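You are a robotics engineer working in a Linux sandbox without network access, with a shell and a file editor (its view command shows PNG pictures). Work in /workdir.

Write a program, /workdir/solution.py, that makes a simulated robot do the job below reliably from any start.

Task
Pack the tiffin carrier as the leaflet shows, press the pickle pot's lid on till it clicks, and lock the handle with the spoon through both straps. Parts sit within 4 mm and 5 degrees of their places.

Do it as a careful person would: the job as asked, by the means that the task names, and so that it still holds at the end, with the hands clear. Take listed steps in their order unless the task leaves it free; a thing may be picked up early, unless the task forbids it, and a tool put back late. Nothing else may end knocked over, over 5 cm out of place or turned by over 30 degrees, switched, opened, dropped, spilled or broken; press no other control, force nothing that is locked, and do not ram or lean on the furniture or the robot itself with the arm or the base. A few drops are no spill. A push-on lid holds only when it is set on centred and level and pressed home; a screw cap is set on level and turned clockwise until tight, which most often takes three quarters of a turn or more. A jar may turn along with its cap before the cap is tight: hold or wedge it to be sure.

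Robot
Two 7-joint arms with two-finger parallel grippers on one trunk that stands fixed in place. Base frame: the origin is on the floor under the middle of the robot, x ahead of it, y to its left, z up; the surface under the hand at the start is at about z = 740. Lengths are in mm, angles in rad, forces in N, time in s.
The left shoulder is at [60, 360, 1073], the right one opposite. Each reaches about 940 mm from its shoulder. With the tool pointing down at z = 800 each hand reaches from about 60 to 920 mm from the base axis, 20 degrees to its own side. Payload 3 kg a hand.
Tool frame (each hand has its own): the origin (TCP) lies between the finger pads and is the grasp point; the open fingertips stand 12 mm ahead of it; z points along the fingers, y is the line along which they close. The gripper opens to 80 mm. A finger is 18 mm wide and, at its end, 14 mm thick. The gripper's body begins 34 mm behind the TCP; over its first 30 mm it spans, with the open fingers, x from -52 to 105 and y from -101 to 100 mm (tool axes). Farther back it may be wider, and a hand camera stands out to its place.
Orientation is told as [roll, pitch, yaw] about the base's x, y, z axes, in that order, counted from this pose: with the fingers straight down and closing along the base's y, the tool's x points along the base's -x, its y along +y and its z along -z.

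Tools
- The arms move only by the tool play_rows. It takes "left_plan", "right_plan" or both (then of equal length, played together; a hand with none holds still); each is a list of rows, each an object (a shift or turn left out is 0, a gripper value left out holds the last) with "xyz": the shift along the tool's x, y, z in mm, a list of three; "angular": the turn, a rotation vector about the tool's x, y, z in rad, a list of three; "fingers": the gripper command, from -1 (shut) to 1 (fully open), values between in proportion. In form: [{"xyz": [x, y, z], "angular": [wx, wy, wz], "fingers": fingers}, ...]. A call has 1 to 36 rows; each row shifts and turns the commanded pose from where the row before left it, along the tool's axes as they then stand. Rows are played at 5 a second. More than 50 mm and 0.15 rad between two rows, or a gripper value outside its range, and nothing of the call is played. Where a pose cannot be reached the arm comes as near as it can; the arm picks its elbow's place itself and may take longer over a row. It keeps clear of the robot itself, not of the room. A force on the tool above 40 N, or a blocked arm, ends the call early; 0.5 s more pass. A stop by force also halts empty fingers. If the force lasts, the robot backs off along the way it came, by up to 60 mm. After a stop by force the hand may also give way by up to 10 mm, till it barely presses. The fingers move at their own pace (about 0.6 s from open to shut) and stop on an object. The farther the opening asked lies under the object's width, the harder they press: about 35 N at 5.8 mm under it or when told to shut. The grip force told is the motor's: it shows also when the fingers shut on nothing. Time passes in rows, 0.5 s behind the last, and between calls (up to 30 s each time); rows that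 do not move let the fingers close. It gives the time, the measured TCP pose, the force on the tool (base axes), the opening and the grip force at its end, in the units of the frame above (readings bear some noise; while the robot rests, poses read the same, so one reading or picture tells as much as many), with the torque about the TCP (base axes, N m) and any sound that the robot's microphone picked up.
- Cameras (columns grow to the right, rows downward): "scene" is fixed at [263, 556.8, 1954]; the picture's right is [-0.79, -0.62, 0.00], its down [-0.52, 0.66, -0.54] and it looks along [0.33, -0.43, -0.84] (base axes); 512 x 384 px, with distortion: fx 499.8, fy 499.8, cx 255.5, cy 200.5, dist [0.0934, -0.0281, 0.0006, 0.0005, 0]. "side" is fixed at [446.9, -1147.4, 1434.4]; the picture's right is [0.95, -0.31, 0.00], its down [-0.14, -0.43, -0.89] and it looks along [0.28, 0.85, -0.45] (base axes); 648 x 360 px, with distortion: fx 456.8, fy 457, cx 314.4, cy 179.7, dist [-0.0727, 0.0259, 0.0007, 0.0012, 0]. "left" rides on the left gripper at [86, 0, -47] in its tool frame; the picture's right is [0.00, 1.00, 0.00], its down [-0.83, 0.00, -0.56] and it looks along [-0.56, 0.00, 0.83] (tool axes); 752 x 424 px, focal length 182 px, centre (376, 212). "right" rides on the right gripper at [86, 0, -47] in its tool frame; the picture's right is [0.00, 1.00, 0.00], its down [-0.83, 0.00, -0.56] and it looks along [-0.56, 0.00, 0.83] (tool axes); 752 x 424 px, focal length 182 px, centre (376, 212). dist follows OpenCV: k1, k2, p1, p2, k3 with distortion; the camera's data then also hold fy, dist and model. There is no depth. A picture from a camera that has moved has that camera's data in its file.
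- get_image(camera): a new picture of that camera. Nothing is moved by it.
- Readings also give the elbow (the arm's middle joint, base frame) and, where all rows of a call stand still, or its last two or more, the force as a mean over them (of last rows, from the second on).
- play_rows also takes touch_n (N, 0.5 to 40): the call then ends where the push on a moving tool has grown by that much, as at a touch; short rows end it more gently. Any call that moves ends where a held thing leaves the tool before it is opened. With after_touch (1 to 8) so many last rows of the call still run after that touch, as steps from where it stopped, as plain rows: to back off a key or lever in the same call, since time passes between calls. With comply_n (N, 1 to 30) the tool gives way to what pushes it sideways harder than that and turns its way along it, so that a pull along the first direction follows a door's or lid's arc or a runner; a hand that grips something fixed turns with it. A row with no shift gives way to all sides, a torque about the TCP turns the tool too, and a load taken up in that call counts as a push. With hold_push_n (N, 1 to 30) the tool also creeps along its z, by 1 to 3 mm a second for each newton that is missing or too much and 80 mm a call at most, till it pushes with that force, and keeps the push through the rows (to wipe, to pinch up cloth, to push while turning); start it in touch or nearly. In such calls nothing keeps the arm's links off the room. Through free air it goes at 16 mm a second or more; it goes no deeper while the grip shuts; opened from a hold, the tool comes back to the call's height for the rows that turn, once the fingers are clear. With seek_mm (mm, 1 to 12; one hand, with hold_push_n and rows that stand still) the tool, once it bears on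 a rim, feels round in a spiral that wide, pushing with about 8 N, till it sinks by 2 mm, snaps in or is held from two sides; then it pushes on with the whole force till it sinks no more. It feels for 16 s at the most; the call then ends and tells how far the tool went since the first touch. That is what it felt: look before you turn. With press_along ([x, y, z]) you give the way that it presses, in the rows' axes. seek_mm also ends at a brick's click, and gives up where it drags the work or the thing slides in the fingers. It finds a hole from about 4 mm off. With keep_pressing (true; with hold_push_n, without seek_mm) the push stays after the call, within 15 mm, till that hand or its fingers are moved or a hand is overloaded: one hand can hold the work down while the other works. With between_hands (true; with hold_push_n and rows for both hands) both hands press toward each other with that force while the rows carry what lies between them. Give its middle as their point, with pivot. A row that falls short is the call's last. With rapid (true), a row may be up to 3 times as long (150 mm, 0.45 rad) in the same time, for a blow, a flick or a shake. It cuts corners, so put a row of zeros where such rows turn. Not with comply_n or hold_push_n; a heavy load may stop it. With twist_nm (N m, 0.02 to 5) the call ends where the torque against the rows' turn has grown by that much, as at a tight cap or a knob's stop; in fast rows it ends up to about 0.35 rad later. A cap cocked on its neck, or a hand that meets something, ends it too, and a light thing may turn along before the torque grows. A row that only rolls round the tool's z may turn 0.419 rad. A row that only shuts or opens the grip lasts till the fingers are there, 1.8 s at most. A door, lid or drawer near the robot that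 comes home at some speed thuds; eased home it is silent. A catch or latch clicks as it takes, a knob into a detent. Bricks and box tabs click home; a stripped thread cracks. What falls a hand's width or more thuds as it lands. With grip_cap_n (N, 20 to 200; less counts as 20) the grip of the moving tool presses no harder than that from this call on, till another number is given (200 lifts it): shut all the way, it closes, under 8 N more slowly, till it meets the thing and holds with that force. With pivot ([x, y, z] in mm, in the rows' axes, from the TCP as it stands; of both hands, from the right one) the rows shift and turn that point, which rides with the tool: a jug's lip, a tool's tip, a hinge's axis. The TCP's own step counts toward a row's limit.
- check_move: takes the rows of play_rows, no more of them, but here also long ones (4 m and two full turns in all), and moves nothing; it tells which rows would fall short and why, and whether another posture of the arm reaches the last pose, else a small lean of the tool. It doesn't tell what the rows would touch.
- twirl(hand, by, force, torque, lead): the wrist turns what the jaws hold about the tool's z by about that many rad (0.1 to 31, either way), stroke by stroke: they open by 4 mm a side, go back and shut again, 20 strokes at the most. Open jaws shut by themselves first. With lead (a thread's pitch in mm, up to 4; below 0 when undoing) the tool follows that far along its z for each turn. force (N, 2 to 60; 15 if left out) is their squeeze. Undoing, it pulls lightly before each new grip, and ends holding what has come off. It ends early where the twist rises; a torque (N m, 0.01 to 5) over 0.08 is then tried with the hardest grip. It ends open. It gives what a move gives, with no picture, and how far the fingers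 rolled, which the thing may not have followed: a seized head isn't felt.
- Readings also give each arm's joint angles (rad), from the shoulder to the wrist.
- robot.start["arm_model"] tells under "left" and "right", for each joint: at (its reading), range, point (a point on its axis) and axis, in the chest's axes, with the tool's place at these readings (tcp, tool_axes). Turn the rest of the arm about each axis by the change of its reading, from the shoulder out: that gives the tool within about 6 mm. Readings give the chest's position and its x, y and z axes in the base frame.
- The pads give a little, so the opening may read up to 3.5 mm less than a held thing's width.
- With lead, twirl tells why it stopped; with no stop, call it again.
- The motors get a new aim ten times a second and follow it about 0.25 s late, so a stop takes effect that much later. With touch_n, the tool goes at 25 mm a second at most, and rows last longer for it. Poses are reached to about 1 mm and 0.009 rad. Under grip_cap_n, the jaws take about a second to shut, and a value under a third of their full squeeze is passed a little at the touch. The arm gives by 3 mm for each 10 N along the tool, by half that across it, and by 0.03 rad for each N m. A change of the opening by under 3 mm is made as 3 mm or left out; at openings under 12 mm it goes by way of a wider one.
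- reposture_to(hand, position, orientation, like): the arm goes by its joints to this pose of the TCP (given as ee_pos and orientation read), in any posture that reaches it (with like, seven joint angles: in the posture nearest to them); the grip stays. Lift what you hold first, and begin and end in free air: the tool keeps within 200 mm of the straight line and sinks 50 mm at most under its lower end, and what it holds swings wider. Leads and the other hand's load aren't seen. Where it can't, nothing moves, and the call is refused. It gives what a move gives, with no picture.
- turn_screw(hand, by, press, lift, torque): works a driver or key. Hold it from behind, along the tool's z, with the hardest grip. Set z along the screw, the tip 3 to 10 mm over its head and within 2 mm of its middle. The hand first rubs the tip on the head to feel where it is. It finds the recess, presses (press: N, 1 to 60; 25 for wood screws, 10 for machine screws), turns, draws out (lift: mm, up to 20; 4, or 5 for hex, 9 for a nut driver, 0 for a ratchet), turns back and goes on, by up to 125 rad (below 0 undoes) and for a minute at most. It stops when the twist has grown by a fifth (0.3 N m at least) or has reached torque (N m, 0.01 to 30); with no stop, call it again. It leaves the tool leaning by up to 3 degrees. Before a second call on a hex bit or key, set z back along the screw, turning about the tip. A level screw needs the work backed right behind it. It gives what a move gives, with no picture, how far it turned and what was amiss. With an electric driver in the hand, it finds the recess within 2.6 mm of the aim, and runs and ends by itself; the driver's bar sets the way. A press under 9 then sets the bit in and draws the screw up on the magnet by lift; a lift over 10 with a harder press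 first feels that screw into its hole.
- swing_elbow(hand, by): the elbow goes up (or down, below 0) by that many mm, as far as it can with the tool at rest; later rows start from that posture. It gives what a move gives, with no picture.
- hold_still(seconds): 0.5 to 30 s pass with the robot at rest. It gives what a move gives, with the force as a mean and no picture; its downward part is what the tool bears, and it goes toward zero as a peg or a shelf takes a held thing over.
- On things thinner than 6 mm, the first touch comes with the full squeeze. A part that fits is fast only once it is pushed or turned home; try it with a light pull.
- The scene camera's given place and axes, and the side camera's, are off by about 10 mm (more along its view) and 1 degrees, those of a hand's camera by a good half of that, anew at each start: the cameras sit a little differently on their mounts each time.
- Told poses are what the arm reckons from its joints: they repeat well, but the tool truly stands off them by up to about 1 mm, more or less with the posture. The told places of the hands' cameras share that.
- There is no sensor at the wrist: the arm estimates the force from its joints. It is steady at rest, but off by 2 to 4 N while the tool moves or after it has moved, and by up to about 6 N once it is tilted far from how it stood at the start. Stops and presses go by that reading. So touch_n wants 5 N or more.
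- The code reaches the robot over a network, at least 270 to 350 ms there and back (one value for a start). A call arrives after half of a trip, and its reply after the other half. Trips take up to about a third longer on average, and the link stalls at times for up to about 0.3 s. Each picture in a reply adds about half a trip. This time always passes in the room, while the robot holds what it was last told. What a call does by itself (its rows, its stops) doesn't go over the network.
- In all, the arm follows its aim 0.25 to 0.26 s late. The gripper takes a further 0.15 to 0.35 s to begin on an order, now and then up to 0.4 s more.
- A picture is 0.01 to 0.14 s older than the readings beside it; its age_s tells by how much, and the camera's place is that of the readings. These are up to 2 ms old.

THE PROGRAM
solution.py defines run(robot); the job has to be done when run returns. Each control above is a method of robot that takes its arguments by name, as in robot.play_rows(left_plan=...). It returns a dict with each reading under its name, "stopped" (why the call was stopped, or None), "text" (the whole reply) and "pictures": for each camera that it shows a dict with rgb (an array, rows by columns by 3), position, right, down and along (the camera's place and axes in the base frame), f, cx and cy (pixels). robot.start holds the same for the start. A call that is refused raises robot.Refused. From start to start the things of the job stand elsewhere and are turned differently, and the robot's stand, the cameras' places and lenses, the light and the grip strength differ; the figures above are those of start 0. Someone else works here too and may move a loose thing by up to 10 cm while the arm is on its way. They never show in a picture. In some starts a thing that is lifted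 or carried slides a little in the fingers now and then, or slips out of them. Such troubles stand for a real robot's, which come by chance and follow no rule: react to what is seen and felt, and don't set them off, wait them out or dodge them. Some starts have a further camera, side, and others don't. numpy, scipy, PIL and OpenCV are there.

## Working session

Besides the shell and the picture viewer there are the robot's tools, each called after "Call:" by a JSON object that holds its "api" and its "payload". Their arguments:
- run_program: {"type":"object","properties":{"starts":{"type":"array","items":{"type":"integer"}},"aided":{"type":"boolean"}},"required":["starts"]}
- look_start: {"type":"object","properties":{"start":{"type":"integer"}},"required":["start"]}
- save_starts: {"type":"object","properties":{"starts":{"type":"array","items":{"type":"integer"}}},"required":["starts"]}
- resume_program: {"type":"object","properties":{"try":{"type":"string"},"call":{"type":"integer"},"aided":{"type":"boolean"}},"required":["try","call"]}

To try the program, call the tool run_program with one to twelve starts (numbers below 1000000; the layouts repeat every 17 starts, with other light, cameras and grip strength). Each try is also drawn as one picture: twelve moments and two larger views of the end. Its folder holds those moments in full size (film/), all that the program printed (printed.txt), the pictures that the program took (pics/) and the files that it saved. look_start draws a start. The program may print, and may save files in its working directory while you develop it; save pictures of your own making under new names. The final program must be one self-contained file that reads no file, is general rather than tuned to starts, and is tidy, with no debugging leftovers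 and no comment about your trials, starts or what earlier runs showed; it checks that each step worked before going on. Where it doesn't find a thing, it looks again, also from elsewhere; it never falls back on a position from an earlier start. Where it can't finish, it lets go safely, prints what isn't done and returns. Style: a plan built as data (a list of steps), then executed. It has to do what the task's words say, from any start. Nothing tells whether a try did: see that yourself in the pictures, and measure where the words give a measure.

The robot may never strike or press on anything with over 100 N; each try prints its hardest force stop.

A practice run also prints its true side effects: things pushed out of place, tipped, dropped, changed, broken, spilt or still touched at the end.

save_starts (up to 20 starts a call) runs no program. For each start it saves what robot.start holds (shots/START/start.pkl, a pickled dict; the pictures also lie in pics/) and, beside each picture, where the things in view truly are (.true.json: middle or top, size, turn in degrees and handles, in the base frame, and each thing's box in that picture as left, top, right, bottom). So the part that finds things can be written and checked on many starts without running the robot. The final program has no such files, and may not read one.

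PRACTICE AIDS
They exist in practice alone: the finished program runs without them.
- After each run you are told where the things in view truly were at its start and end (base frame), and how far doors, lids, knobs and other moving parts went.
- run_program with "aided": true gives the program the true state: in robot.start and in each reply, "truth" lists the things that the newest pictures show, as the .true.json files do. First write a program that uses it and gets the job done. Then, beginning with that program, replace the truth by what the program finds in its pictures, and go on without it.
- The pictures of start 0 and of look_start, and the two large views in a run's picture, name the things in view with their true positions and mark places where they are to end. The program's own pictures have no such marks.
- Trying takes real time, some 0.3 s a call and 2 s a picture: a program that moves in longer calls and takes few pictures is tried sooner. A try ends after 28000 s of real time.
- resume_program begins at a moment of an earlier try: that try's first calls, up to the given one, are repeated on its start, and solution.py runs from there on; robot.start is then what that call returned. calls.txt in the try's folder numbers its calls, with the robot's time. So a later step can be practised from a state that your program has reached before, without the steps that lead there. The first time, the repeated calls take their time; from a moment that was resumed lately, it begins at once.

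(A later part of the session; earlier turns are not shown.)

```bash
cd /workdir; cat src/55_ways.py src/70_plan.py
```

```text
# ---------------------------------------------------------------- ways through the room

def load_balls(part, held):
    """The underside of a part that has this pose in the tool's frame."""
    points = carry(held, np.vstack([solid.underside() for solid in part.solids]))
    return np.column_stack([points, np.zeros(len(points))])


def lift_needed(centres, radii, solids, table, margins):
    """For each pose, how far it must rise for its balls to keep its margin."""
    reach = radii + margins[:, None]
    lift = (table + reach - centres[..., 2]).max(1)
    for solid in solids:
        beside, above = solid.offsets(centres)
        need = np.sqrt(np.maximum(reach ** 2 - np.maximum(beside, 0) ** 2, 0)) - above
        lift = np.maximum(lift, np.where(beside < reach, need, 0).max(1))
    return np.maximum(lift, 0)


def travelled(tools):
    """The level length of a way up to each of its poses; a turn counts as well."""
    steps = norm(np.diff(tools[:, :2, 3], axis=0)) + [70 * gap(a, b)[1] for a, b in zip(tools, tools[1:])]
    return np.r_[0, np.cumsum(steps)]


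def over_things(arm, tools, shape, solids, table, slope):
    """A way's poses, each as low as the things below it and the steepest slope allow."""
    ends = tools[[0, -1], 2, 3]
    along = travelled(tools)
    margins = np.clip(5 + 0.3 * np.minimum(along, along[-1] - along), 5, 18)
    apart = np.abs(along[:, None] - along)
    tools = tools.copy()
    tools[:, 2, 3] = ends.min()
    for _ in range(3):
        heights = tools[:, 2, 3] + lift_needed(*arm_balls(arm, tools, shape), solids, table, margins)
        heights = np.maximum(heights, np.maximum(ends[0] - slope * apart[0], ends[1] - slope * apart[-1]))
        if np.abs(heights - tools[:, 2, 3]).max() < 3:
            break
        tools[:, 2, 3] = (heights - slope * np.maximum(apart - 12, 0)).max(1)
        tools = np.array([within_reach(arm, tool, 4) for tool in tools])
    return tools


def paced(tools, pace):
    """Poses along a finely drawn way, one for each row."""
    steps = np.array([gap(a, b) for a, b in zip(tools, tools[1:])]) / (pace.shift, pace.turn)
    rows = np.r_[0, np.cumsum(np.maximum(steps.max(1), 1e-6))]
    marks = np.interp(easing(rows[-1]) * rows[-1], rows, np.arange(len(tools)))
    index = np.minimum(marks.astype(int), len(tools) - 2)
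    return [between(tools[k], tools[k + 1], mark - k) for k, mark in zip(index, marks)]


def way(arm, target, layout, but=(), load=NOTHING):
    """Poses that lead to a target.  A load goes low, and round other things rather than over them."""
    start, fine = arm.aim, Pace(10, 0.08)
    shape = np.vstack([finger_balls(arm.opening), load])
    routes = [[start] + arm.leg(start, target, fine)]
    if len(load):
        sideways = np.cross(Z, unit((target - start)[:3, 3] * (1, 1, 0)))
        share = np.linspace(0, 1, len(routes[0]))
        for bulge in (-150, -100, -50, 50, 100, 150):
            offsets = bulge * np.minimum(1, 3.5 * np.minimum(share, 1 - share))[:, None] * sideways
            routes.append([shifted(tool, offset) for tool, offset in zip(routes[0], offsets)])
    best, least = None, np.inf
    for route in routes:
        tools = over_things(arm, np.array(route), shape, layout.solids(*but), layout.table, 2.5 if len(load) else 0.8)
        cost = np.sum(np.diff(travelled(tools)) * (1 + (tools[1:, 2, 3] - tools[:, 2, 3].min()) / 20))
        if route is not routes[0]:
            middles = carry(tools[len(tools) // 2], load[:, :3]).mean(0)
            if cv2.pointPolygonTest(layout.worktop, tuple(middles[:2]), True) < 30:
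                continue
        if cost < least:
            best, least = tools, cost
    pace = STEADY if len(load) else BRISK
    poses = arm.leg(start, best[0], pace) if gap(start, best[0])[0] > 1 else []
    poses += paced(best, pace)
    return poses + arm.leg(best[-1], target, pace) if gap(best[-1], target)[0] > 0.1 else poses


# ---------------------------------------------------------------- the plan

@dataclass
class Step:
    words: str
    action: callable
    parts: tuple = ()


PLAN = [
    Step("find the parts", Packer.survey),
    Step("stand the frame where both hands reach it", Packer.place_frame),
    Step("set the rice tin in the frame", Packer.pack, (RICE,)),
    Step("set the curry tin on the rice tin", Packer.pack, (CURRY,)),
    Step("set the salad tin on the curry tin", Packer.pack, (SALAD,)),
    Step("set the pickle pot in the salad tin", Packer.pack, (POT,)),
    Step("lay the pot's lid on the pot", Packer.pack, (POT_LID,)),
    Step("press the pot's lid on till it clicks", Packer.press, (POT_LID,)),
    Step("lay the tiffin lid on the salad tin", Packer.pack, (LID,)),
    Step("slip the handle over both straps", Packer.pack, (HANDLE,)),
    Step("lock the handle with the spoon", Packer.lock, (SPOON,)),
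    Step("take the hands away", Packer.withdraw),
]


def run(robot):
    packer = Packer(robot)
    for number, step in enumerate(PLAN):
        if not packer.carry_out(step):
            packer.give_up()
            print("Not done: " + "; ".join(left.words for left in PLAN[number:]) + ".")
            return
    print("The tiffin carrier is packed and locked.")
```

```bash
cd /workdir; cat src/60_packer.py
```

```text
# ---------------------------------------------------------------- the work

TABLE = 740.0
WORK_AREA = (450, -750), (1150, 750)
OVERHEAD = 250.0
# x, y, z, yaw and lean of the left tool for the first views; the right one mirrors them.
SURVEY = [(600, 200, 1080, 0, 0), (700, 250, 1020, -60, 0), (650, 100, 1030, 0, -20),
          (640, 230, 1020, 60, 0), (560, 300, 1020, 0, 20), (690, 200, 1030, -90, -20)]
ATTEMPTS = 10


def seated(part, seat, place):
    off = inverse(seat) @ place
    turned = part.turns != ROUND and abs(yaw_of(off)) > rad(5)
    return norm(off[:2, 3]) < 3.5 and abs(off[2, 3]) < 3.5 and tilt_of(off) < rad(3.5) and not turned


class Packer:
    """The robot at work: what it knows of the table, what it holds and what it can do."""

    def __init__(self, robot):
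        self.arms = [Arm(robot, "left"), Arm(robot, "right")]
        self.layout = Layout(TABLE)
        self.load = None        # the transfer under way
        self.astray = []        # parts that are not where the layout has them

    # Moving.

    def go(self, arm, target):
        """Move an arm through the room."""
        if self.load:
            part, held = self.load.part, inverse(self.load.grip)
            poses = way(arm, target, self.layout, [part], load_balls(part, held) if arm is self.load.arm else NOTHING)
        else:
            poses = way(arm, target, self.layout)
        self.expect_free(arm.play(poses))

    @staticmethod
    def expect_free(stopped):
        if stopped:
            raise Trouble(f"a move ended early ({stopped})")

    def park(self, arm):
        if gap(arm.aim, arm.home)[0] > 20:
            self.go(arm, arm.home)
            arm.unwind()

    def other(self, arm):
        return self.arms[arm is self.arms[0]]

    def rise(self, arm, height):
        """Straight up, till the TCP is this high over the table."""
        self.expect_free(arm.move(within_reach(arm, raised(arm.aim, self.layout.table + height), 2), pace=STEADY))

    # Finding things.

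    def calibrate(self, arm):
        """Views of the table, from which the arm also learns how its camera sits."""
        self.park(self.other(arm))
        views = []
        for shift in (0, 50):
            for x, y, z, yaw, lean in SURVEY:
                self.go(arm, tool_pose((x - shift, arm.side * (y + shift), z), arm.side * rad(yaw), rad(lean)))
                views.append(arm.look())
            mount = calibrate_mount(views)
            if mount is not None:
                arm.mount = mount
                return views
        raise Trouble(f"the views of the {arm.name} camera disagree")

    def views_of(self, x, y):
        """Views of a point of the table from three sides."""
        point = np.array([x, y, self.layout.table])
        arm = min(self.arms, key=lambda arm: norm(arm.shoulder - point))
        self.park(self.other(arm))
        arm.play([arm.aim], 80)
        away, views = point - arm.shoulder, []
        for turn, elevation in ((0, 70), (-50, 55), (50, 55)):
            tool = look_pose(point, 330, np.arctan2(away[1], away[0]) + rad(turn), rad(elevation))
            self.go(arm, within_reach(arm, raised(tool, self.layout.table + OVERHEAD), 20))
            views.append(arm.look())
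        return views

    def outline(self, part):
        return carrier_outline(self.layout.packed) if part is FRAME else part.outline

    def spot(self, part, chart):
        """Whether the chart shows the part.  If so, its place is noted."""
        height = self.layout.table + SPOON_OVER_REST * (part is SPOON)
        fit = detect(part, self.outline(part), chart, height)
        if fit:
            self.layout = self.layout.moved(part, upright((*fit.place[:2, 3], height), yaw_of(fit.place)))
        return bool(fit)

    def search(self, part):
        """Look for a part round where it was last, then from other places all over the table."""
        if part in self.layout.places:
            last = self.layout.places[part]
            views = self.views_of(*last[:2, 3])
            if self.spot(part, Chart(views, last[:2, 3] - 230, last[:2, 3] + 230)) or self.spot_in_frame(part, views):
                return
        for x in (720, 860):
            views = [view for y in (450, 150, -150, -450) for view in self.views_of(x, y)]
            if self.spot(part, Chart(views, *WORK_AREA)):
                return
        raise Trouble(f"the {part.name} is not to be seen")

    def spot_in_frame(self, part, views):
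        """Whether the views show the part at its seat, or nearly.  If so, that is noted."""
        if part is FRAME:
            return False
        seat = self.layout.seat(part)
        fit = self.locate(part, views, seat)
        if fit.share < 0.62:
            return False
        self.layout = self.layout.packing(part) if seated(part, seat, fit.place) else self.layout.moved(part, fit.place)
        return True

    def locate(self, part, views, guess):
        """The fit of a part that may lie askew, leaving out what the straps hide."""
        if self.layout.in_frame(part, guess):
            straps = [carry(self.layout.places[FRAME], cloud) for cloud in FRAME.body()[1:]]
            views = [view.past([carry(inverse(view.tool), strap) for strap in straps]) for view in views]
        return fit_pose(part.outline, views, guess, (3, 3, 4, 0.08, 0.08, 0 if part.turns == ROUND else 0.08))

    def lost(self, part, why):
        if part not in self.astray:
            self.astray.append(part)
        return Trouble(f"the {part.name} {why}")

    # Taking and carrying.

    def take(self, move):
        """Close in on a part, looking again at each height, and lift it a little."""
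        arm, part, place, views = move.arm, move.part, move.source, []
        play = (6, 6, 2, *[0.04 * self.layout.in_frame(part, place)] * 2, 0 if part.turns == ROUND else 0.08)
        self.park(self.other(arm))
        arm.play([arm.aim], part.gape)
        for height in (110, 45, 0):
            tool = shifted(place @ move.grip, height * Z)
            if not views:
                self.go(arm, within_reach(arm, tool))
            elif arm.move(tool, pace=STEADY if height else SLOW, **{} if height else {"touch_n": 8}):
                if gap(arm.tool, tool)[0] > 4:
                    raise self.lost(part, "could not be reached")
            views.append(arm.look())
            fit = fit_pose(part.outline, views, place, play)
            if displacement(part, fit.place, place) > 12 or not confirms(views[-1], part.outline, fit.place):
                raise self.lost(part, "is not where it was")
            place = pose((*fit.place[:2, 3], place[2, 3]), fit.place[:3, :3])
        self.layout = self.layout.moved(part, place)
        arm.set_opening(0)
        self.load = replace(move, source=place)
        self.expect_held()
        self.expect_free(arm.move(shifted(arm.aim, 14 * Z), pace=SLOW))
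        self.measure_grip()
        if displacement(part, inverse(self.load.grip), inverse(move.grip)) > 6:
            raise Trouble(f"the {part.name} has slid in the fingers")

    def holding(self):
        arm, width = self.load.arm, self.load.part.width
        return 0.5 * width < arm.opening < width + 4 and arm.squeeze > 8

    def expect_held(self):
        if not self.holding():
            raise Trouble(f"the {self.load.part.name} is not in the fingers")

    def measure_grip(self, noise=0.0):
        """Look how the load lies in the fingers.

        Returns the view and whether the load has moved by more than the noise; only then is its grip changed.
        """
        load = self.load
        self.expect_held()
        view, held, slid = load.arm.look(), inverse(load.grip), False
        if load.part is not SPOON:
            fit = held_pose(load.part, view, held)
            if fit.share < 0.3:
                raise Trouble(f"the {load.part.name} hangs askew in the fingers")
            slid = displacement(load.part, fit.place, held) > noise
            if slid:
                held, load.grip = fit.place, inverse(fit.place)
        return view.past([carry(held, cloud) for cloud in load.part.body()]), slid

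    def bring(self, place, pace=SLOW):
        """Move the load straight to a pose.  Returns whether it met something on the way."""
        stopped = self.load.arm.move(place @ self.load.grip, pace=pace, touch_n=6.5)
        self.expect_held()
        return bool(stopped)

    def let_go(self, target):
        """Lower the load till it stands, open the fingers and withdraw them.  Returns where it is seen to be."""
        arm, part = self.load.arm, self.load.part
        self.bring(shifted(target, -7 * Z), CREEP)
        arm.set_opening(part.gape)
        self.load = None
        self.layout = self.layout.moved(part, target)
        height, views = arm.aim[2, 3] - self.layout.table, []
        for rise in (30, max(75, OVERHEAD - height) if self.layout.in_frame(part, target) else 75):
            self.rise(arm, height + rise)
            views.append(arm.look())
        fit = self.locate(part, views, target)
        if fit.share < 0.45:
            raise self.lost(part, "is not where it was set down")
        return fit.place

    def set_on_table(self, target):
        arm, part = self.load.arm, self.load.part
        self.go(arm, shifted(target, 14 * Z) @ self.load.grip)
        self.measure_grip()
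        self.bring(shifted(target, 7 * Z))
        place = self.let_go(target)
        self.layout = self.layout.moved(part, upright((*place[:2, 3], target[2, 3]), yaw_of(place)))

    # Setting parts in.

    def gauge(self, views, target):
        """The load's seat as these views show it, from the frame or from the part that takes it."""
        layout, part = self.layout, self.load.part
        base = {POT: SALAD, POT_LID: POT}.get(part, FRAME)
        guess = shifted(layout.place(base), (target - layout.seat(part))[:3, 3])
        fit = fit_pose(self.outline(base), views, guess, (4, 4, 2, 0, 0, 0.04 * (base is FRAME)))
        if fit.share < 0.4 or norm((fit.place - guess)[:3, 3]) > 10:
            raise self.lost(FRAME, "is not where it was")
        seen = upright((*fit.place[:2, 3], guess[2, 3]), yaw_of(fit.place))
        if base is FRAME:
            self.layout = layout.moved(FRAME, seen)
        return seen @ inverse(guess) @ target

    def line_up(self, target, clear):
        """Look into the frame from beside and from above, and hold the load over its seat.  Returns the seat."""
        arm = self.load.arm
        over = shifted(target, (clear + 6) * Z) @ self.load.grip
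        off_axis = inverse(self.load.grip)[1, 3]
        side = np.sign(off_axis if abs(off_axis) > 20 else np.dot(over[:3, 1], (arm.aim - over)[:3, 3]) or 1)
        self.go(arm, within_reach(arm, over @ pose(70 * side * Y)))
        views = [self.measure_grip()[0]]
        for height in (clear + 6, clear):
            target = self.gauge(views, target)
            self.expect_free(arm.move(shifted(target, height * Z) @ self.load.grip, pace=STEADY))
            views.append(self.measure_grip(2.5)[0])
        return self.gauge(views, target)

    def lower(self, target, clear):
        """Let the load down between the straps, stage by stage.  Returns whether it met nothing."""
        for height in [clear - depth for depth in (12, 28, 46, 66, 116) if clear - depth > 15] + [9]:
            if self.bring(shifted(target, height * Z)) or self.measure_grip(3.5)[1]:
                return False
        return True

    def set_in(self, target):
        """Bring the load over the frame, line it up and lower it into its seat."""
        arm, part = self.load.arm, self.load.part
        clear = self.layout.table + STRAP_TOP + 6 - target[2, 3]
        for _ in range(3):
            target = self.line_up(target, clear)
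            height = arm.aim[2, 3] - self.layout.table
            if self.lower(target, clear):
                place = self.let_go(target)
                if not seated(part, target, place):
                    self.layout = self.layout.moved(part, place)
                    raise Trouble(f"the {part.name} is not seated")
                self.layout = self.layout.packing(part)
                return
            self.rise(arm, height + 6)
        raise Trouble(f"the {part.name} does not go in")

    # Threading the spoon.

    def watch(self, watcher, poses, frame):
        """Measure spoon and straps from the side.  Returns the frame's pose and the last view."""
        holder, views = self.load.arm, []
        if gap(watcher.aim, poses[-1])[0] < gap(watcher.aim, poses[0])[0]:
            poses = poses[::-1]
        for tool in poses:
            self.go(watcher, tool)
            views.append(watcher.look())
        straps = fit_pose(top_outline, views, frame, (4, 4, 3, 0, 0, 0.04))
        if straps.share < 0.3:
            raise self.lost(FRAME, "is not where it was")
        tool = holder.look().tool
        spoon = fit_pose(SPOON.outline, views, tool @ inverse(self.load.grip), (3, 3, 3, 0.02, 0.06, 0.04))
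        if spoon.share < 0.4:
            raise Trouble("the spoon hangs askew in the fingers")
        self.load.grip = inverse(spoon.place) @ tool
        return straps.place, views[-1]

    def thread(self, watcher, frame, view):
        """Push the spoon through both slots, as long as the straps stand still.  Returns whether it is through."""
        holder = self.load.arm

        def straps(view):
            return fit_pose(top_outline, [view], frame, (5, 0, 0, 0, 0, 0)).place

        at_rest = straps(view)
        for tip in (65, 56, 46, 20, -20, -55, -64, -74, -88):
            stopped = holder.move(spoon_pose(frame, tip) @ self.load.grip, pace=Pace(3, 0.01), touch_n=6.5)
            self.expect_held()
            holder.look()
            if stopped or gap(at_rest, straps(watcher.look()))[0] > 2:
                holder.move(spoon_pose(frame, 80) @ self.load.grip, pace=SLOW)
                return False
        return True

    # The steps of the plan.

    def survey(self):
        views = [view for arm in self.arms for view in self.calibrate(arm)]
        chart = Chart(views, *WORK_AREA)
        self.spot(LEAFLET, chart)
        for part in [FRAME] + CONTENTS:
            if not self.spot(part, chart):
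                self.search(part)
        spoon = self.layout.places[SPOON]
        self.layout.fixtures = [SPOON_REST.at(shifted(spoon, -SPOON_OVER_REST * Z))]
        footprints = np.vstack([solid.underside() for solid in self.layout.solids(LEAFLET)])
        self.layout.worktop = cv2.convexHull(footprints[:, :2].astype(np.float32))[:, 0]

    def place_frame(self):
        move = self.layout.frame_move(self.arms)
        if move:
            self.take(move)
            self.set_on_table(move.target)

    def pack(self, part):
        for _ in range(3):
            if part in self.layout.packed:
                return
            move = self.layout.next_transfer(self.arms, part)
            if not move:
                break
            self.take(move)
            (self.set_in if self.layout.in_frame(part, move.target) else self.set_on_table)(move.target)
        if part not in self.layout.packed:
            raise Trouble(f"no arm can bring the {part.name} to its place")

    def press(self, part):
        """Press with both fingertips, harder and harder, till the lid clicks."""
        self.pack(part)
        if self.clicked():
            return
        options = []
        for arm, hold in itertools.product(self.arms, part.holds):
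            grip = pose((0, 0, part.solids[0].top + FINGERTIP), hold.grip[:3, :3])
            place, cost = self.layout.stance(arm, part, grip, self.layout.seat(part))
            options.append((cost + 3 * hold.cost + gap(arm.aim, place @ grip)[0] / 100, arm, grip, place))
        _, arm, grip, place = min(options, key=lambda option: option[0])
        self.park(self.other(arm))
        views = []
        for height in (70, 25):
            self.go(arm, shifted(place @ grip, height * Z))
            arm.set_opening(14)
            views.append(arm.look())
            fit = fit_pose(part.outline, views, place, (4, 4, 2, 0, 0, 0))
            if not confirms(views[-1], part.outline, fit.place):
                raise self.lost(FRAME, "is not where it was")
        tool = pose((*fit.place[:2, 3], place[2, 3]), place[:3, :3]) @ grip
        arm.move(shifted(tool, 7 * Z), pace=SLOW, touch_n=6.5)
        arm.move(shifted(tool, -6 * Z), pace=CREEP, touch_n=6.5)
        for force in (10, 15, 20, 25, 30, 30):
            if not self.clicked():
                arm.play([arm.aim] * 6, hold_push_n=force, press_along=(-Z @ tool[:3, :3]).tolist())
        arm.move(shifted(arm.aim, 25 * Z), pace=STEADY)
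        arm.look()
        self.rise(arm, tool[2, 3] - self.layout.table + 45)
        if not self.clicked():
            self.layout = self.layout.moved(part, fit.place).unpacking(part)
            raise Trouble(f"the {part.name} does not click")

    def clicked(self):
        return any(sound in arm.sounds for arm in self.arms for sound in ("snap", "click"))

    def lock(self, part):
        """One hand threads the spoon through the straps while the other one's camera watches."""
        move = self.layout.next_transfer(self.arms, part)
        if not move:
            raise Trouble("no arm can bring the spoon to the straps")
        holder, watcher = move.arm, self.other(move.arm)
        frame = move.target @ inverse(part.seat)
        self.layout = self.layout.moved(FRAME, frame)
        self.take(move)
        self.go(holder, within_reach(holder, spoon_pose(frame, 110) @ self.load.grip))
        frame = self.gauge([self.measure_grip()[0]], move.target) @ inverse(part.seat)
        self.bring(spoon_pose(frame, 80))
        tools = np.array([spoon_pose(frame, tip) @ self.load.grip for tip in (80, -88)])
        poses = self.layout.watch_poses(watcher, frame, STRAP_AT, holder, tools)
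        if len(poses) < 2:
            raise Trouble("the other hand has no room to watch the spoon")
        watcher.play([watcher.aim], 80)
        for _ in range(6):
            frame, view = self.watch(watcher, poses, frame)
            if displacement(part, holder.aim @ inverse(self.load.grip), spoon_pose(frame, 80)) > 1.5:
                self.bring(spoon_pose(frame, 80))
            elif self.thread(watcher, frame, view):
                break
        else:
            raise Trouble("the spoon does not go through the straps")
        holder.set_opening(part.gape)
        self.load = None
        self.layout = self.layout.packing(part)
        self.rise(holder, OVERHEAD)
        fit = fit_pose(part.outline, [watcher.look()], frame @ part.seat, (3, 1, 2, 0, 0.02, 0.01))
        if fit.share < 0.3 or gap(fit.place, frame @ part.seat)[0] > 4:
            self.layout = self.layout.unpacking(part)
            raise self.lost(part, "is not in the straps")

    def withdraw(self):
        for arm in self.arms:
            self.park(arm)

    # After a trouble.

    def put_back(self):
        """Set the load down where it came from, or on the nearest free spot."""
        load = self.load
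        places = [] if self.layout.in_frame(load.part, load.source) else [load.source]
        spots = self.layout.free_spots(load.part, 20, 30)[0]
        places += [upright(spot) for spot in spots[np.argsort(norm(spots - load.arm.aim[:3, 3]))]]
        for place in places:
            place, cost = self.layout.stance(load.arm, load.part, load.grip, place)
            if np.isfinite(cost):
                return self.set_on_table(place)
        raise Trouble(f"there is no room for the {load.part.name}")

    def recover(self):
        """Empty the hands, lift them clear and look for what has gone astray."""
        if self.load:
            arm, part = self.load.arm, self.load.part
            arm.play([arm.aim])
            if self.holding():
                self.park(self.other(arm))
                self.put_back()
            else:
                below = arm.aim @ inverse(self.load.grip)
                self.layout = self.layout.moved(part, upright((*below[:2, 3], self.layout.table), yaw_of(below)))
                self.load = None
                self.astray.append(part)
                arm.set_opening(part.gape)
        for arm in self.arms:
            self.rise(arm, OVERHEAD)
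        while self.astray:
            self.search(self.astray[0])
            if self.astray.pop(0) is FRAME and not self.layout.packed:
                self.place_frame()

    def carry_out(self, step):
        """Try a step till it has worked.  Returns whether it has."""
        for attempt in range(ATTEMPTS):
            try:
                if attempt:
                    self.recover()
                step.action(self, *step.parts)
                return True
            except Trouble as trouble:
                print(f"Trying to {step.words}: {trouble}.")
        return False

    def give_up(self):
        """Let go of any load as safely as may be and take the hands away."""
        self.astray = []
        for action in (self.recover, self.withdraw):
            try:
                action()
            except Trouble as trouble:
                print(f"While leaving the work: {trouble}.")
```

```bash
cd /workdir; cat src/20_vision.py src/45_finding.py
```

```text
# ---------------------------------------------------------------- pictures

CAMERA_DIP = np.arctan2(0.5624, 0.8269)
NOMINAL_MOUNT = pose((86, 0, -47), np.array([
    [0, -np.cos(CAMERA_DIP), -np.sin(CAMERA_DIP)],
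    [1, 0, 0],
    [0, -np.sin(CAMERA_DIP), np.cos(CAMERA_DIP)]]))


def sample(image, uv):
    """Interpolated values of an image at an array of pixel positions (n x m x 2)."""
    uv = np.nan_to_num(uv).astype(np.float32)
    return cv2.remap(image, uv[..., 0], uv[..., 1], cv2.INTER_CUBIC, borderMode=cv2.BORDER_REPLICATE)


class View:
    """A hand camera's picture, with the pose of the tool and of the camera."""

    def __init__(self, picture, mount=NOMINAL_MOUNT, opening=80.0):
        axes = np.column_stack([picture["right"], picture["down"], picture["along"]])
        told = pose(picture["position"], Rotation.from_matrix(axes).as_matrix())
        self.tool = told @ inverse(NOMINAL_MOUNT)
        self.camera = self.tool @ mount
        self.opening = opening
        self.rgb = np.ascontiguousarray(picture["rgb"])
        self.focal = float(picture["f"])
        self.centre = np.array([picture["cx"], picture["cy"]], float) - 0.5
        self.layers = {}
        self.load = []

    @property
    def eye(self):
        return self.camera[:3, 3]

    def from_tool(self):
        """The same view in the tool's frame, for things that ride in the hand."""
        other = copy.copy(self)
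        other.tool, other.camera = np.eye(4), inverse(self.tool) @ self.camera
        return other

    def layer(self, name):
        """The picture as grey, as colour, or as the strength of white, red or blue."""
        if name not in self.layers:
            rgb = self.rgb.astype(np.float32)
            red, green, blue = cv2.split(rgb)
            self.layers[name] = {"grey": lambda: (red + green + blue) / 3,
                                 "colour": lambda: rgb,
                                 "white": lambda: rgb.min(2),
                                 "red": lambda: red - (green + blue) / 2,
                                 "blue": lambda: blue - (red + green) / 2}[name]()
        return self.layers[name]

    def project(self, points):
        local = carry(inverse(self.camera), points)
        depth = np.where(local[..., 2:] > 5, local[..., 2:], np.nan)
        return local[..., :2] / depth * self.focal + self.centre

    def rays(self, uv):
        """Directions, in the camera's axes, of pixel positions."""
        flat = (np.asarray(uv, float) - self.centre) / self.focal
        return np.concatenate([flat, np.ones_like(flat[..., :1])], -1)

    def inside(self, uv, margin=3):
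        height, width = self.rgb.shape[:2]
        return ((uv[..., 0] > margin) & (uv[..., 0] < width - 1 - margin)
                & (uv[..., 1] > margin) & (uv[..., 1] < height - 1 - margin))

    def sees(self, points):
        uv = self.project(points)
        inside = self.inside(uv)
        pixel = np.where(inside[..., None], uv, 0).round().astype(int)
        return inside & (self.cover()[pixel[..., 1], pixel[..., 0]] == 0)

    def past(self, load):
        """The same view with a load in the way: convex clouds of points in the tool's frame."""
        other = copy.copy(self)
        other.load = load
        return other

    def cover(self):
        """Mask of what the own hand and its load hide."""
        mask = np.zeros(self.rgb.shape[:2], np.uint8)
        for solid in hand_in_picture(self.opening) + self.load:
            uv = self.project(carry(self.tool, solid))
            uv = uv[np.isfinite(uv).all(1)]
            if len(uv) > 2:
                corners = cv2.convexHull(np.clip(uv, -3000, 3000).round().astype(np.int32))
                cv2.fillConvexPoly(mask, corners, 1)
        return cv2.dilate(mask, np.ones((5, 5), np.uint8))


def box_corners(xs, ys, zs):
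    return np.array(list(itertools.product(xs, ys, zs)), float)


def drum(radius, low, high):
    """Points that span an upright cylinder."""
    ring = radius * heading(np.linspace(0, 2 * np.pi, 36, endpoint=False))
    return np.vstack([ring + low * Z, ring + high * Z])


def hand_in_picture(opening):
    """The convex parts of the hand that its own camera sees, in the tool's frame."""
    half = opening / 2
    parts = [box_corners((-22, 22), (-103, 103), (-60, -34))]
    for side in (-1, 1):
        pad = box_corners((-9.5, 9.5), (half - 1, half + 15), (-6, 11))
        shank = np.vstack([box_corners((-11, 11), (half + 8, half + 17), (-5,)),
                           box_corners((-11, 11), (half + 12, half + 28), (-21, -36))])
        parts += [pad * (1, side, 1), shank * (1, side, 1)]
    return parts


@dataclass
class Edges:
    """Points on a thing's edges, in its own frame.

    along and outward are directions at each point.  contrast is +1 where the
    inner side is the brighter in the named layer, -1 where it is the darker and
    0 where either may be.
    """
    points: np.ndarray
    along: np.ndarray
    outward: np.ndarray
    contrast: int = 0
    layer: str = "colour"
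    weight: float = 1.0

    def only(self, chosen):
        return Edges(self.points[chosen], self.along[chosen], self.outward[chosen],
                     self.contrast, self.layer, self.weight)

    def at(self, place):
        axes = place[:3, :3].T
        return Edges(carry(place, self.points), self.along @ axes, self.outward @ axes,
                     self.contrast, self.layer, self.weight)


def merged(outline):
    """The same edges in as few groups as their looks allow."""
    groups = {}
    for edges in outline:
        groups.setdefault((edges.contrast, edges.layer, edges.weight), []).append(edges)
    return [Edges(*(np.vstack([getattr(edges, name) for edges in group]) for name in ("points", "along", "outward")),
                  *look) for look, group in groups.items()]


def line(start, end, outward, spacing=2.0, count=None, **look):
    start, end = np.asarray(start, float), np.asarray(end, float)
    count = count or max(2, round(norm(end - start) / spacing) + 1)
    points = np.linspace(start, end, count)
    return Edges(points, np.tile(unit(end - start), (count, 1)),
                 np.tile(np.asarray(outward, float), (count, 1)), **look)


def circle(radius, height, count=90, **look):
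    angles = np.linspace(0, 2 * np.pi, count, endpoint=False)
    return Edges(radius * heading(angles) + height * Z, heading(angles + np.pi / 2), heading(angles), **look)


def edge_profiles(view, edges, reach, cover=None):
    """Strength of the picture's edges across the model's edges (given in the base frame).

    Returns the indices of the points in sight, their pixels and normals, the
    offsets searched and the strength at each of them.
    """
    uv = view.project(edges.points)
    tangent = unit(view.project(edges.points + 0.3 * edges.along) - uv)
    normal = tangent[:, ::-1] * (1, -1)
    normal *= np.sign(np.sum(normal * (view.project(edges.points + 0.3 * edges.outward) - uv), 1))[:, None]
    seen = np.flatnonzero(view.inside(uv) & np.isfinite(normal).all(1))
    if cover is not None:
        pixel = uv[seen].round().astype(int)
        seen = seen[cover[pixel[:, 1], pixel[:, 0]] == 0]
    uv, tangent, normal = uv[seen], tangent[seen], normal[seen]
    offsets = np.arange(-reach - 1, reach + 1.01, 0.5)
    if not len(seen):
        return seen, uv, normal, offsets[1:-1], np.zeros((0, len(offsets) - 2))
    track = uv[:, None] + offsets[None, :, None] * normal[:, None]
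    image = view.layer(edges.layer)
    profile = sum(sample(image, track + k * tangent[:, None]) for k in (-1, 0, 1)) / 3
    slope = profile[:, :-2] - profile[:, 2:]
    if slope.ndim == 3:
        strength = norm(slope) / np.sqrt(3)
    else:
        strength = slope * edges.contrast if edges.contrast else np.abs(slope)
    return seen, uv, normal, offsets[1:-1], strength


def find_edges(view, edges, reach, cover=None, faint=2.5):
    """For each model point in sight, the picture's edge near it.

    Returns indices, the edge's pixels, the normals there and a trust from 0 to 1.
    """
    seen, uv, normal, offsets, strength = edge_profiles(view, edges, reach, cover)
    middle = strength[:, 1:-1]
    peak = (middle >= strength[:, :-2]) & (middle > strength[:, 2:]) & (middle > faint)
    merit = np.sqrt(np.where(peak, middle, 0)) * np.exp(-0.5 * (offsets[1:-1] / reach) ** 2)
    rows, best = np.arange(len(seen)), merit.argmax(1) + 1
    before, top, after = (strength[rows, best + k] for k in (-1, 0, 1))
    shift = offsets[best] + 0.25 * (before - after) / np.minimum(before - 2 * top + after, -1e-6)
    found = peak[rows, best - 1]
    trust = np.where(found, top / (np.abs(top) + 8), 0)
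    return seen, uv + np.where(found, shift, 0)[:, None] * normal, normal, trust


@dataclass
class Fit:
    """A fitted pose, the share of the model's visible edges that the pictures confirm, and their number."""
    place: np.ndarray
    share: float
    count: int


def fit_pose(outline, views, guess, play, reaches=(6, 3, 1.5, 1.5)):
    """Refine a thing's pose till its edges lie on those in the pictures.

    outline(eye) gives the thing's edges as seen from a point of its own frame.
    play is how far the pose may be off the guess: three shifts and three turns
    in the thing's axes, 0 for what is known.
    """
    free = np.flatnonzero(play)
    stiffness = np.diag(1 / np.square(np.asarray(play, float)[free]))
    covers = [view.cover() for view in views]
    place, misses, trusts, weights = guess, np.zeros(0), np.zeros(0), np.zeros(0)
    for reach in reaches:
        hits = []
        for number, (view, cover) in enumerate(zip(views, covers)):
            for edges in merged(outline(carry(inverse(place), view.eye))):
                seen, uv, normal, trust = find_edges(view, edges.at(place), reach, cover)
                hits.append((np.full(len(seen), number), edges.points[seen], view.rays(uv)[:, :2],
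                             normal * view.focal, trust, np.full(len(seen), edges.weight)))
        numbers, points, aims, normals, trusts, weights = (np.concatenate(column) for column in zip(*hits))
        if len(points) < 8:
            return Fit(guess, 0.0, 0)
        for _ in range(5):
            to_camera = np.array([inverse(view.camera) @ place for view in views])[numbers]
            local = np.einsum("nij,nj->ni", to_camera[:, :3, :3], points) + to_camera[:, :3, 3]
            flat = local[:, :2] / local[:, 2:]
            misses = np.sum((flat - aims) * normals, 1)
            slope = np.column_stack([normals, -np.sum(normals * flat, 1)]) / local[:, 2:]
            slope = np.einsum("ni,nij->nj", slope, to_camera[:, :3, :3])
            slope = np.hstack([slope, np.cross(points, slope)])[:, free]
            say = weights * trusts ** 2 / (1 + (misses / (0.3 * reach)) ** 2)
            off_guess = inverse(guess) @ place
            off_guess = np.r_[off_guess[:3, 3], rotation_vector(off_guess)][free]
            step = np.zeros(6)
            step[free] = -np.linalg.solve(slope.T @ (slope * say[:, None]) + stiffness,
                                          slope.T @ (say * misses) + stiffness @ off_guess)
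            place = nudged(place, step)
    confirmed = (trusts > 0.35) & (np.abs(misses) < 0.8)
    return Fit(place, float(np.sum(weights * confirmed) / weights.sum()), int(confirmed.sum()))


# ---------------------------------------------------------------- finding things

CELL = 2.5


class Chart:
    """The edges in a set of views, drawn from above as they would lie at a given height."""

    def __init__(self, views, low, high):
        self.views = views
        xs, ys = (np.arange(a, b, CELL) for a, b in zip(low, high))
        self.grid = box_corners(xs, ys, (0,)).reshape(len(xs), len(ys), 3)
        self.free = [1 - view.cover().astype(np.float32) for view in views]
        self.slopes = {}

    def slope(self, layer, height):
        """The mean direction, along x and y, in which a layer grows brighter."""
        if (layer, height) not in self.slopes:
            total, weights = np.zeros((2,) + self.grid.shape[:2], np.float32), 0.05
            for view, free in zip(self.views, self.free):
                points = self.grid + height * Z
                uv = view.project(points)
                weight = (view.inside(uv) & (sample(free, uv) > 0.9)).astype(np.float32)
                weight = cv2.erode(weight, np.ones((5, 5))) * (300 / (norm(points - view.eye) + 100)) ** 2
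                flat = cv2.GaussianBlur(sample(view.layer(layer), uv), (0, 0), 0.7)
                slope = np.array(np.gradient(flat))
                total += weight * slope / (np.hypot(*slope) + 6)
                weights = weights + weight
            self.slopes[layer, height] = (total / weights).astype(np.float32)
        return self.slopes[layer, height]

    def likeness(self, outline, place):
        """For each cell, how well the edges agree with an outline at this height and turn."""
        kernels, total = {}, 0.0
        for edges in outline:
            edges = edges.at(place)
            cells = (edges.points[:, :2] / CELL).round().astype(int)
            for cell, height, outward in zip(cells, edges.points[:, 2], edges.outward):
                kernels.setdefault((edges.layer, 4 * round(height / 4)), []).append(
                    (*cell, *(-edges.contrast * edges.weight * outward[:2])))
            total += edges.weight * len(cells)
        score = np.zeros(self.grid.shape[:2], np.float32)
        for key, taps in kernels.items():
            taps = np.array(taps)
            size = int(np.abs(taps[:, :2]).max())
            for axis, slope in enumerate(self.slope(*key)):
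                kernel = np.zeros((2 * size + 1,) * 2, np.float32)
                np.add.at(kernel, tuple(taps[:, :2].astype(int).T + size), taps[:, 2 + axis])
                score += cv2.filter2D(slope, -1, kernel, borderType=cv2.BORDER_CONSTANT)
        return score / total

    def candidates(self, outline, yaws, height, count=5):
        """The likeliest upright poses of a thing whose origin lies at this height."""
        eyes = 150 * heading(np.pi / 4 + np.pi / 2 * np.arange(4)) + 500 * Z
        marks = [edges for eye in eyes for edges in merged(outline(eye)) if edges.contrast]
        scores = np.array([self.likeness(marks, upright(height * Z, yaw)) for yaw in yaws])
        best, found = scores.max(0), []
        for _ in range(count):
            cell = np.unravel_index(best.argmax(), best.shape)
            found.append(upright(self.grid[cell] + height * Z, yaws[scores[(slice(None), *cell)].argmax()]))
            best[norm(self.grid - self.grid[cell]) < 20] = -1
        return found


def nearest_views(views, point, count=5):
    seeing = [view for view in views if view.sees(point)]
    return sorted(seeing, key=lambda view: norm(view.eye - point))[:count]


def food_hue(views, place):
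    ring = carry(place, 38 * heading(np.linspace(0, 2 * np.pi, 24)) + 32 * Z)
    colours = np.vstack([sample(view.rgb, view.project(ring)[None])[0][view.sees(ring)] for view in views])
    red, green, blue = colours.astype(float).T
    return np.degrees(np.angle(np.sum(red + green * np.exp(2j * np.pi / 3) + blue * np.exp(-2j * np.pi / 3))))


def holds_its_food(part, views, place):
    if part.hue is None:
        return True
    hue = food_hue(views, place)
    return part is min(TINS, key=lambda tin: abs(wrap(tin.hue - hue, 360)))


def table_play(part):
    """How far a first guess of a part that stands on the table may be off."""
    return 6, 6, 2, 0, 0, 0 if part.turns == ROUND else 0.08


def detect(part, outline, chart, height):
    """The best fit of a part in a chart's views, or None.  The leaflet faces the robot; the rest lies any way."""
    spread = np.pi / 4 if part is LEAFLET else np.pi / part.turns
    yaws = [0.0] if part.turns == ROUND else np.arange(-spread, spread, rad(3))
    guesses = chart.candidates(outline, yaws, height)
    if part is FRAME:   # the chart hardly shows its thin straps
        guesses = [guess for place in guesses for guess in turned_copies(place, 40)[:20]]
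    best = None
    for guess in guesses:
        views = nearest_views(chart.views, guess[:3, 3])
        if views:
            fit = fit_pose(outline, views, guess, table_play(part), (3, 2, 1.5))
            if (fit.share > (best.share if best else 0.5) and fit.count > 30 and abs(fit.place[2, 3] - height) < 8
                    and holds_its_food(part, views, fit.place)):
                best = fit
    return best


def confirms(view, outline, place):
    """Whether a view shows this outline at this pose."""
    return fit_pose(outline, [view], place, (1, 1, 1, 0, 0, 0), (2, 1.5)).share > 0.45


def held_pose(part, view, before):
    """The fit of a held part in the tool's frame.  It may have slid along the pads or turned between them."""
    def fit(guess, *reaches):
        play = (1.5, 1.5, 1.5, 0.03, 0.03, 0 if part.turns == ROUND else 0.03)
        return fit_pose(part.outline, [view.from_tool()], guess, play, (*reaches, 6, 3, 1.5, 1.5))

    still = fit(before)
    if still.share > 0.8:
        return still
    slides = [fit(pose(shift, rotation(rad(turn) * Y)) @ before, 20, 12)
              for turn in (-24, -16, -8, 0, 8, 16, 24) for shift in (0 * Z, 6 * Z, 6 * X, -6 * X)]
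    best = max(slides, key=lambda slide: slide.count)
    return best if best.count > 1.2 * still.count + 5 and best.share > still.share + 0.1 else still


def displacement(part, one, other):
    """By how much a part's farthest point lies apart in two poses."""
    points = np.vstack(part.body())
    return norm(carry(one, points) - carry(other, points)).max()
```

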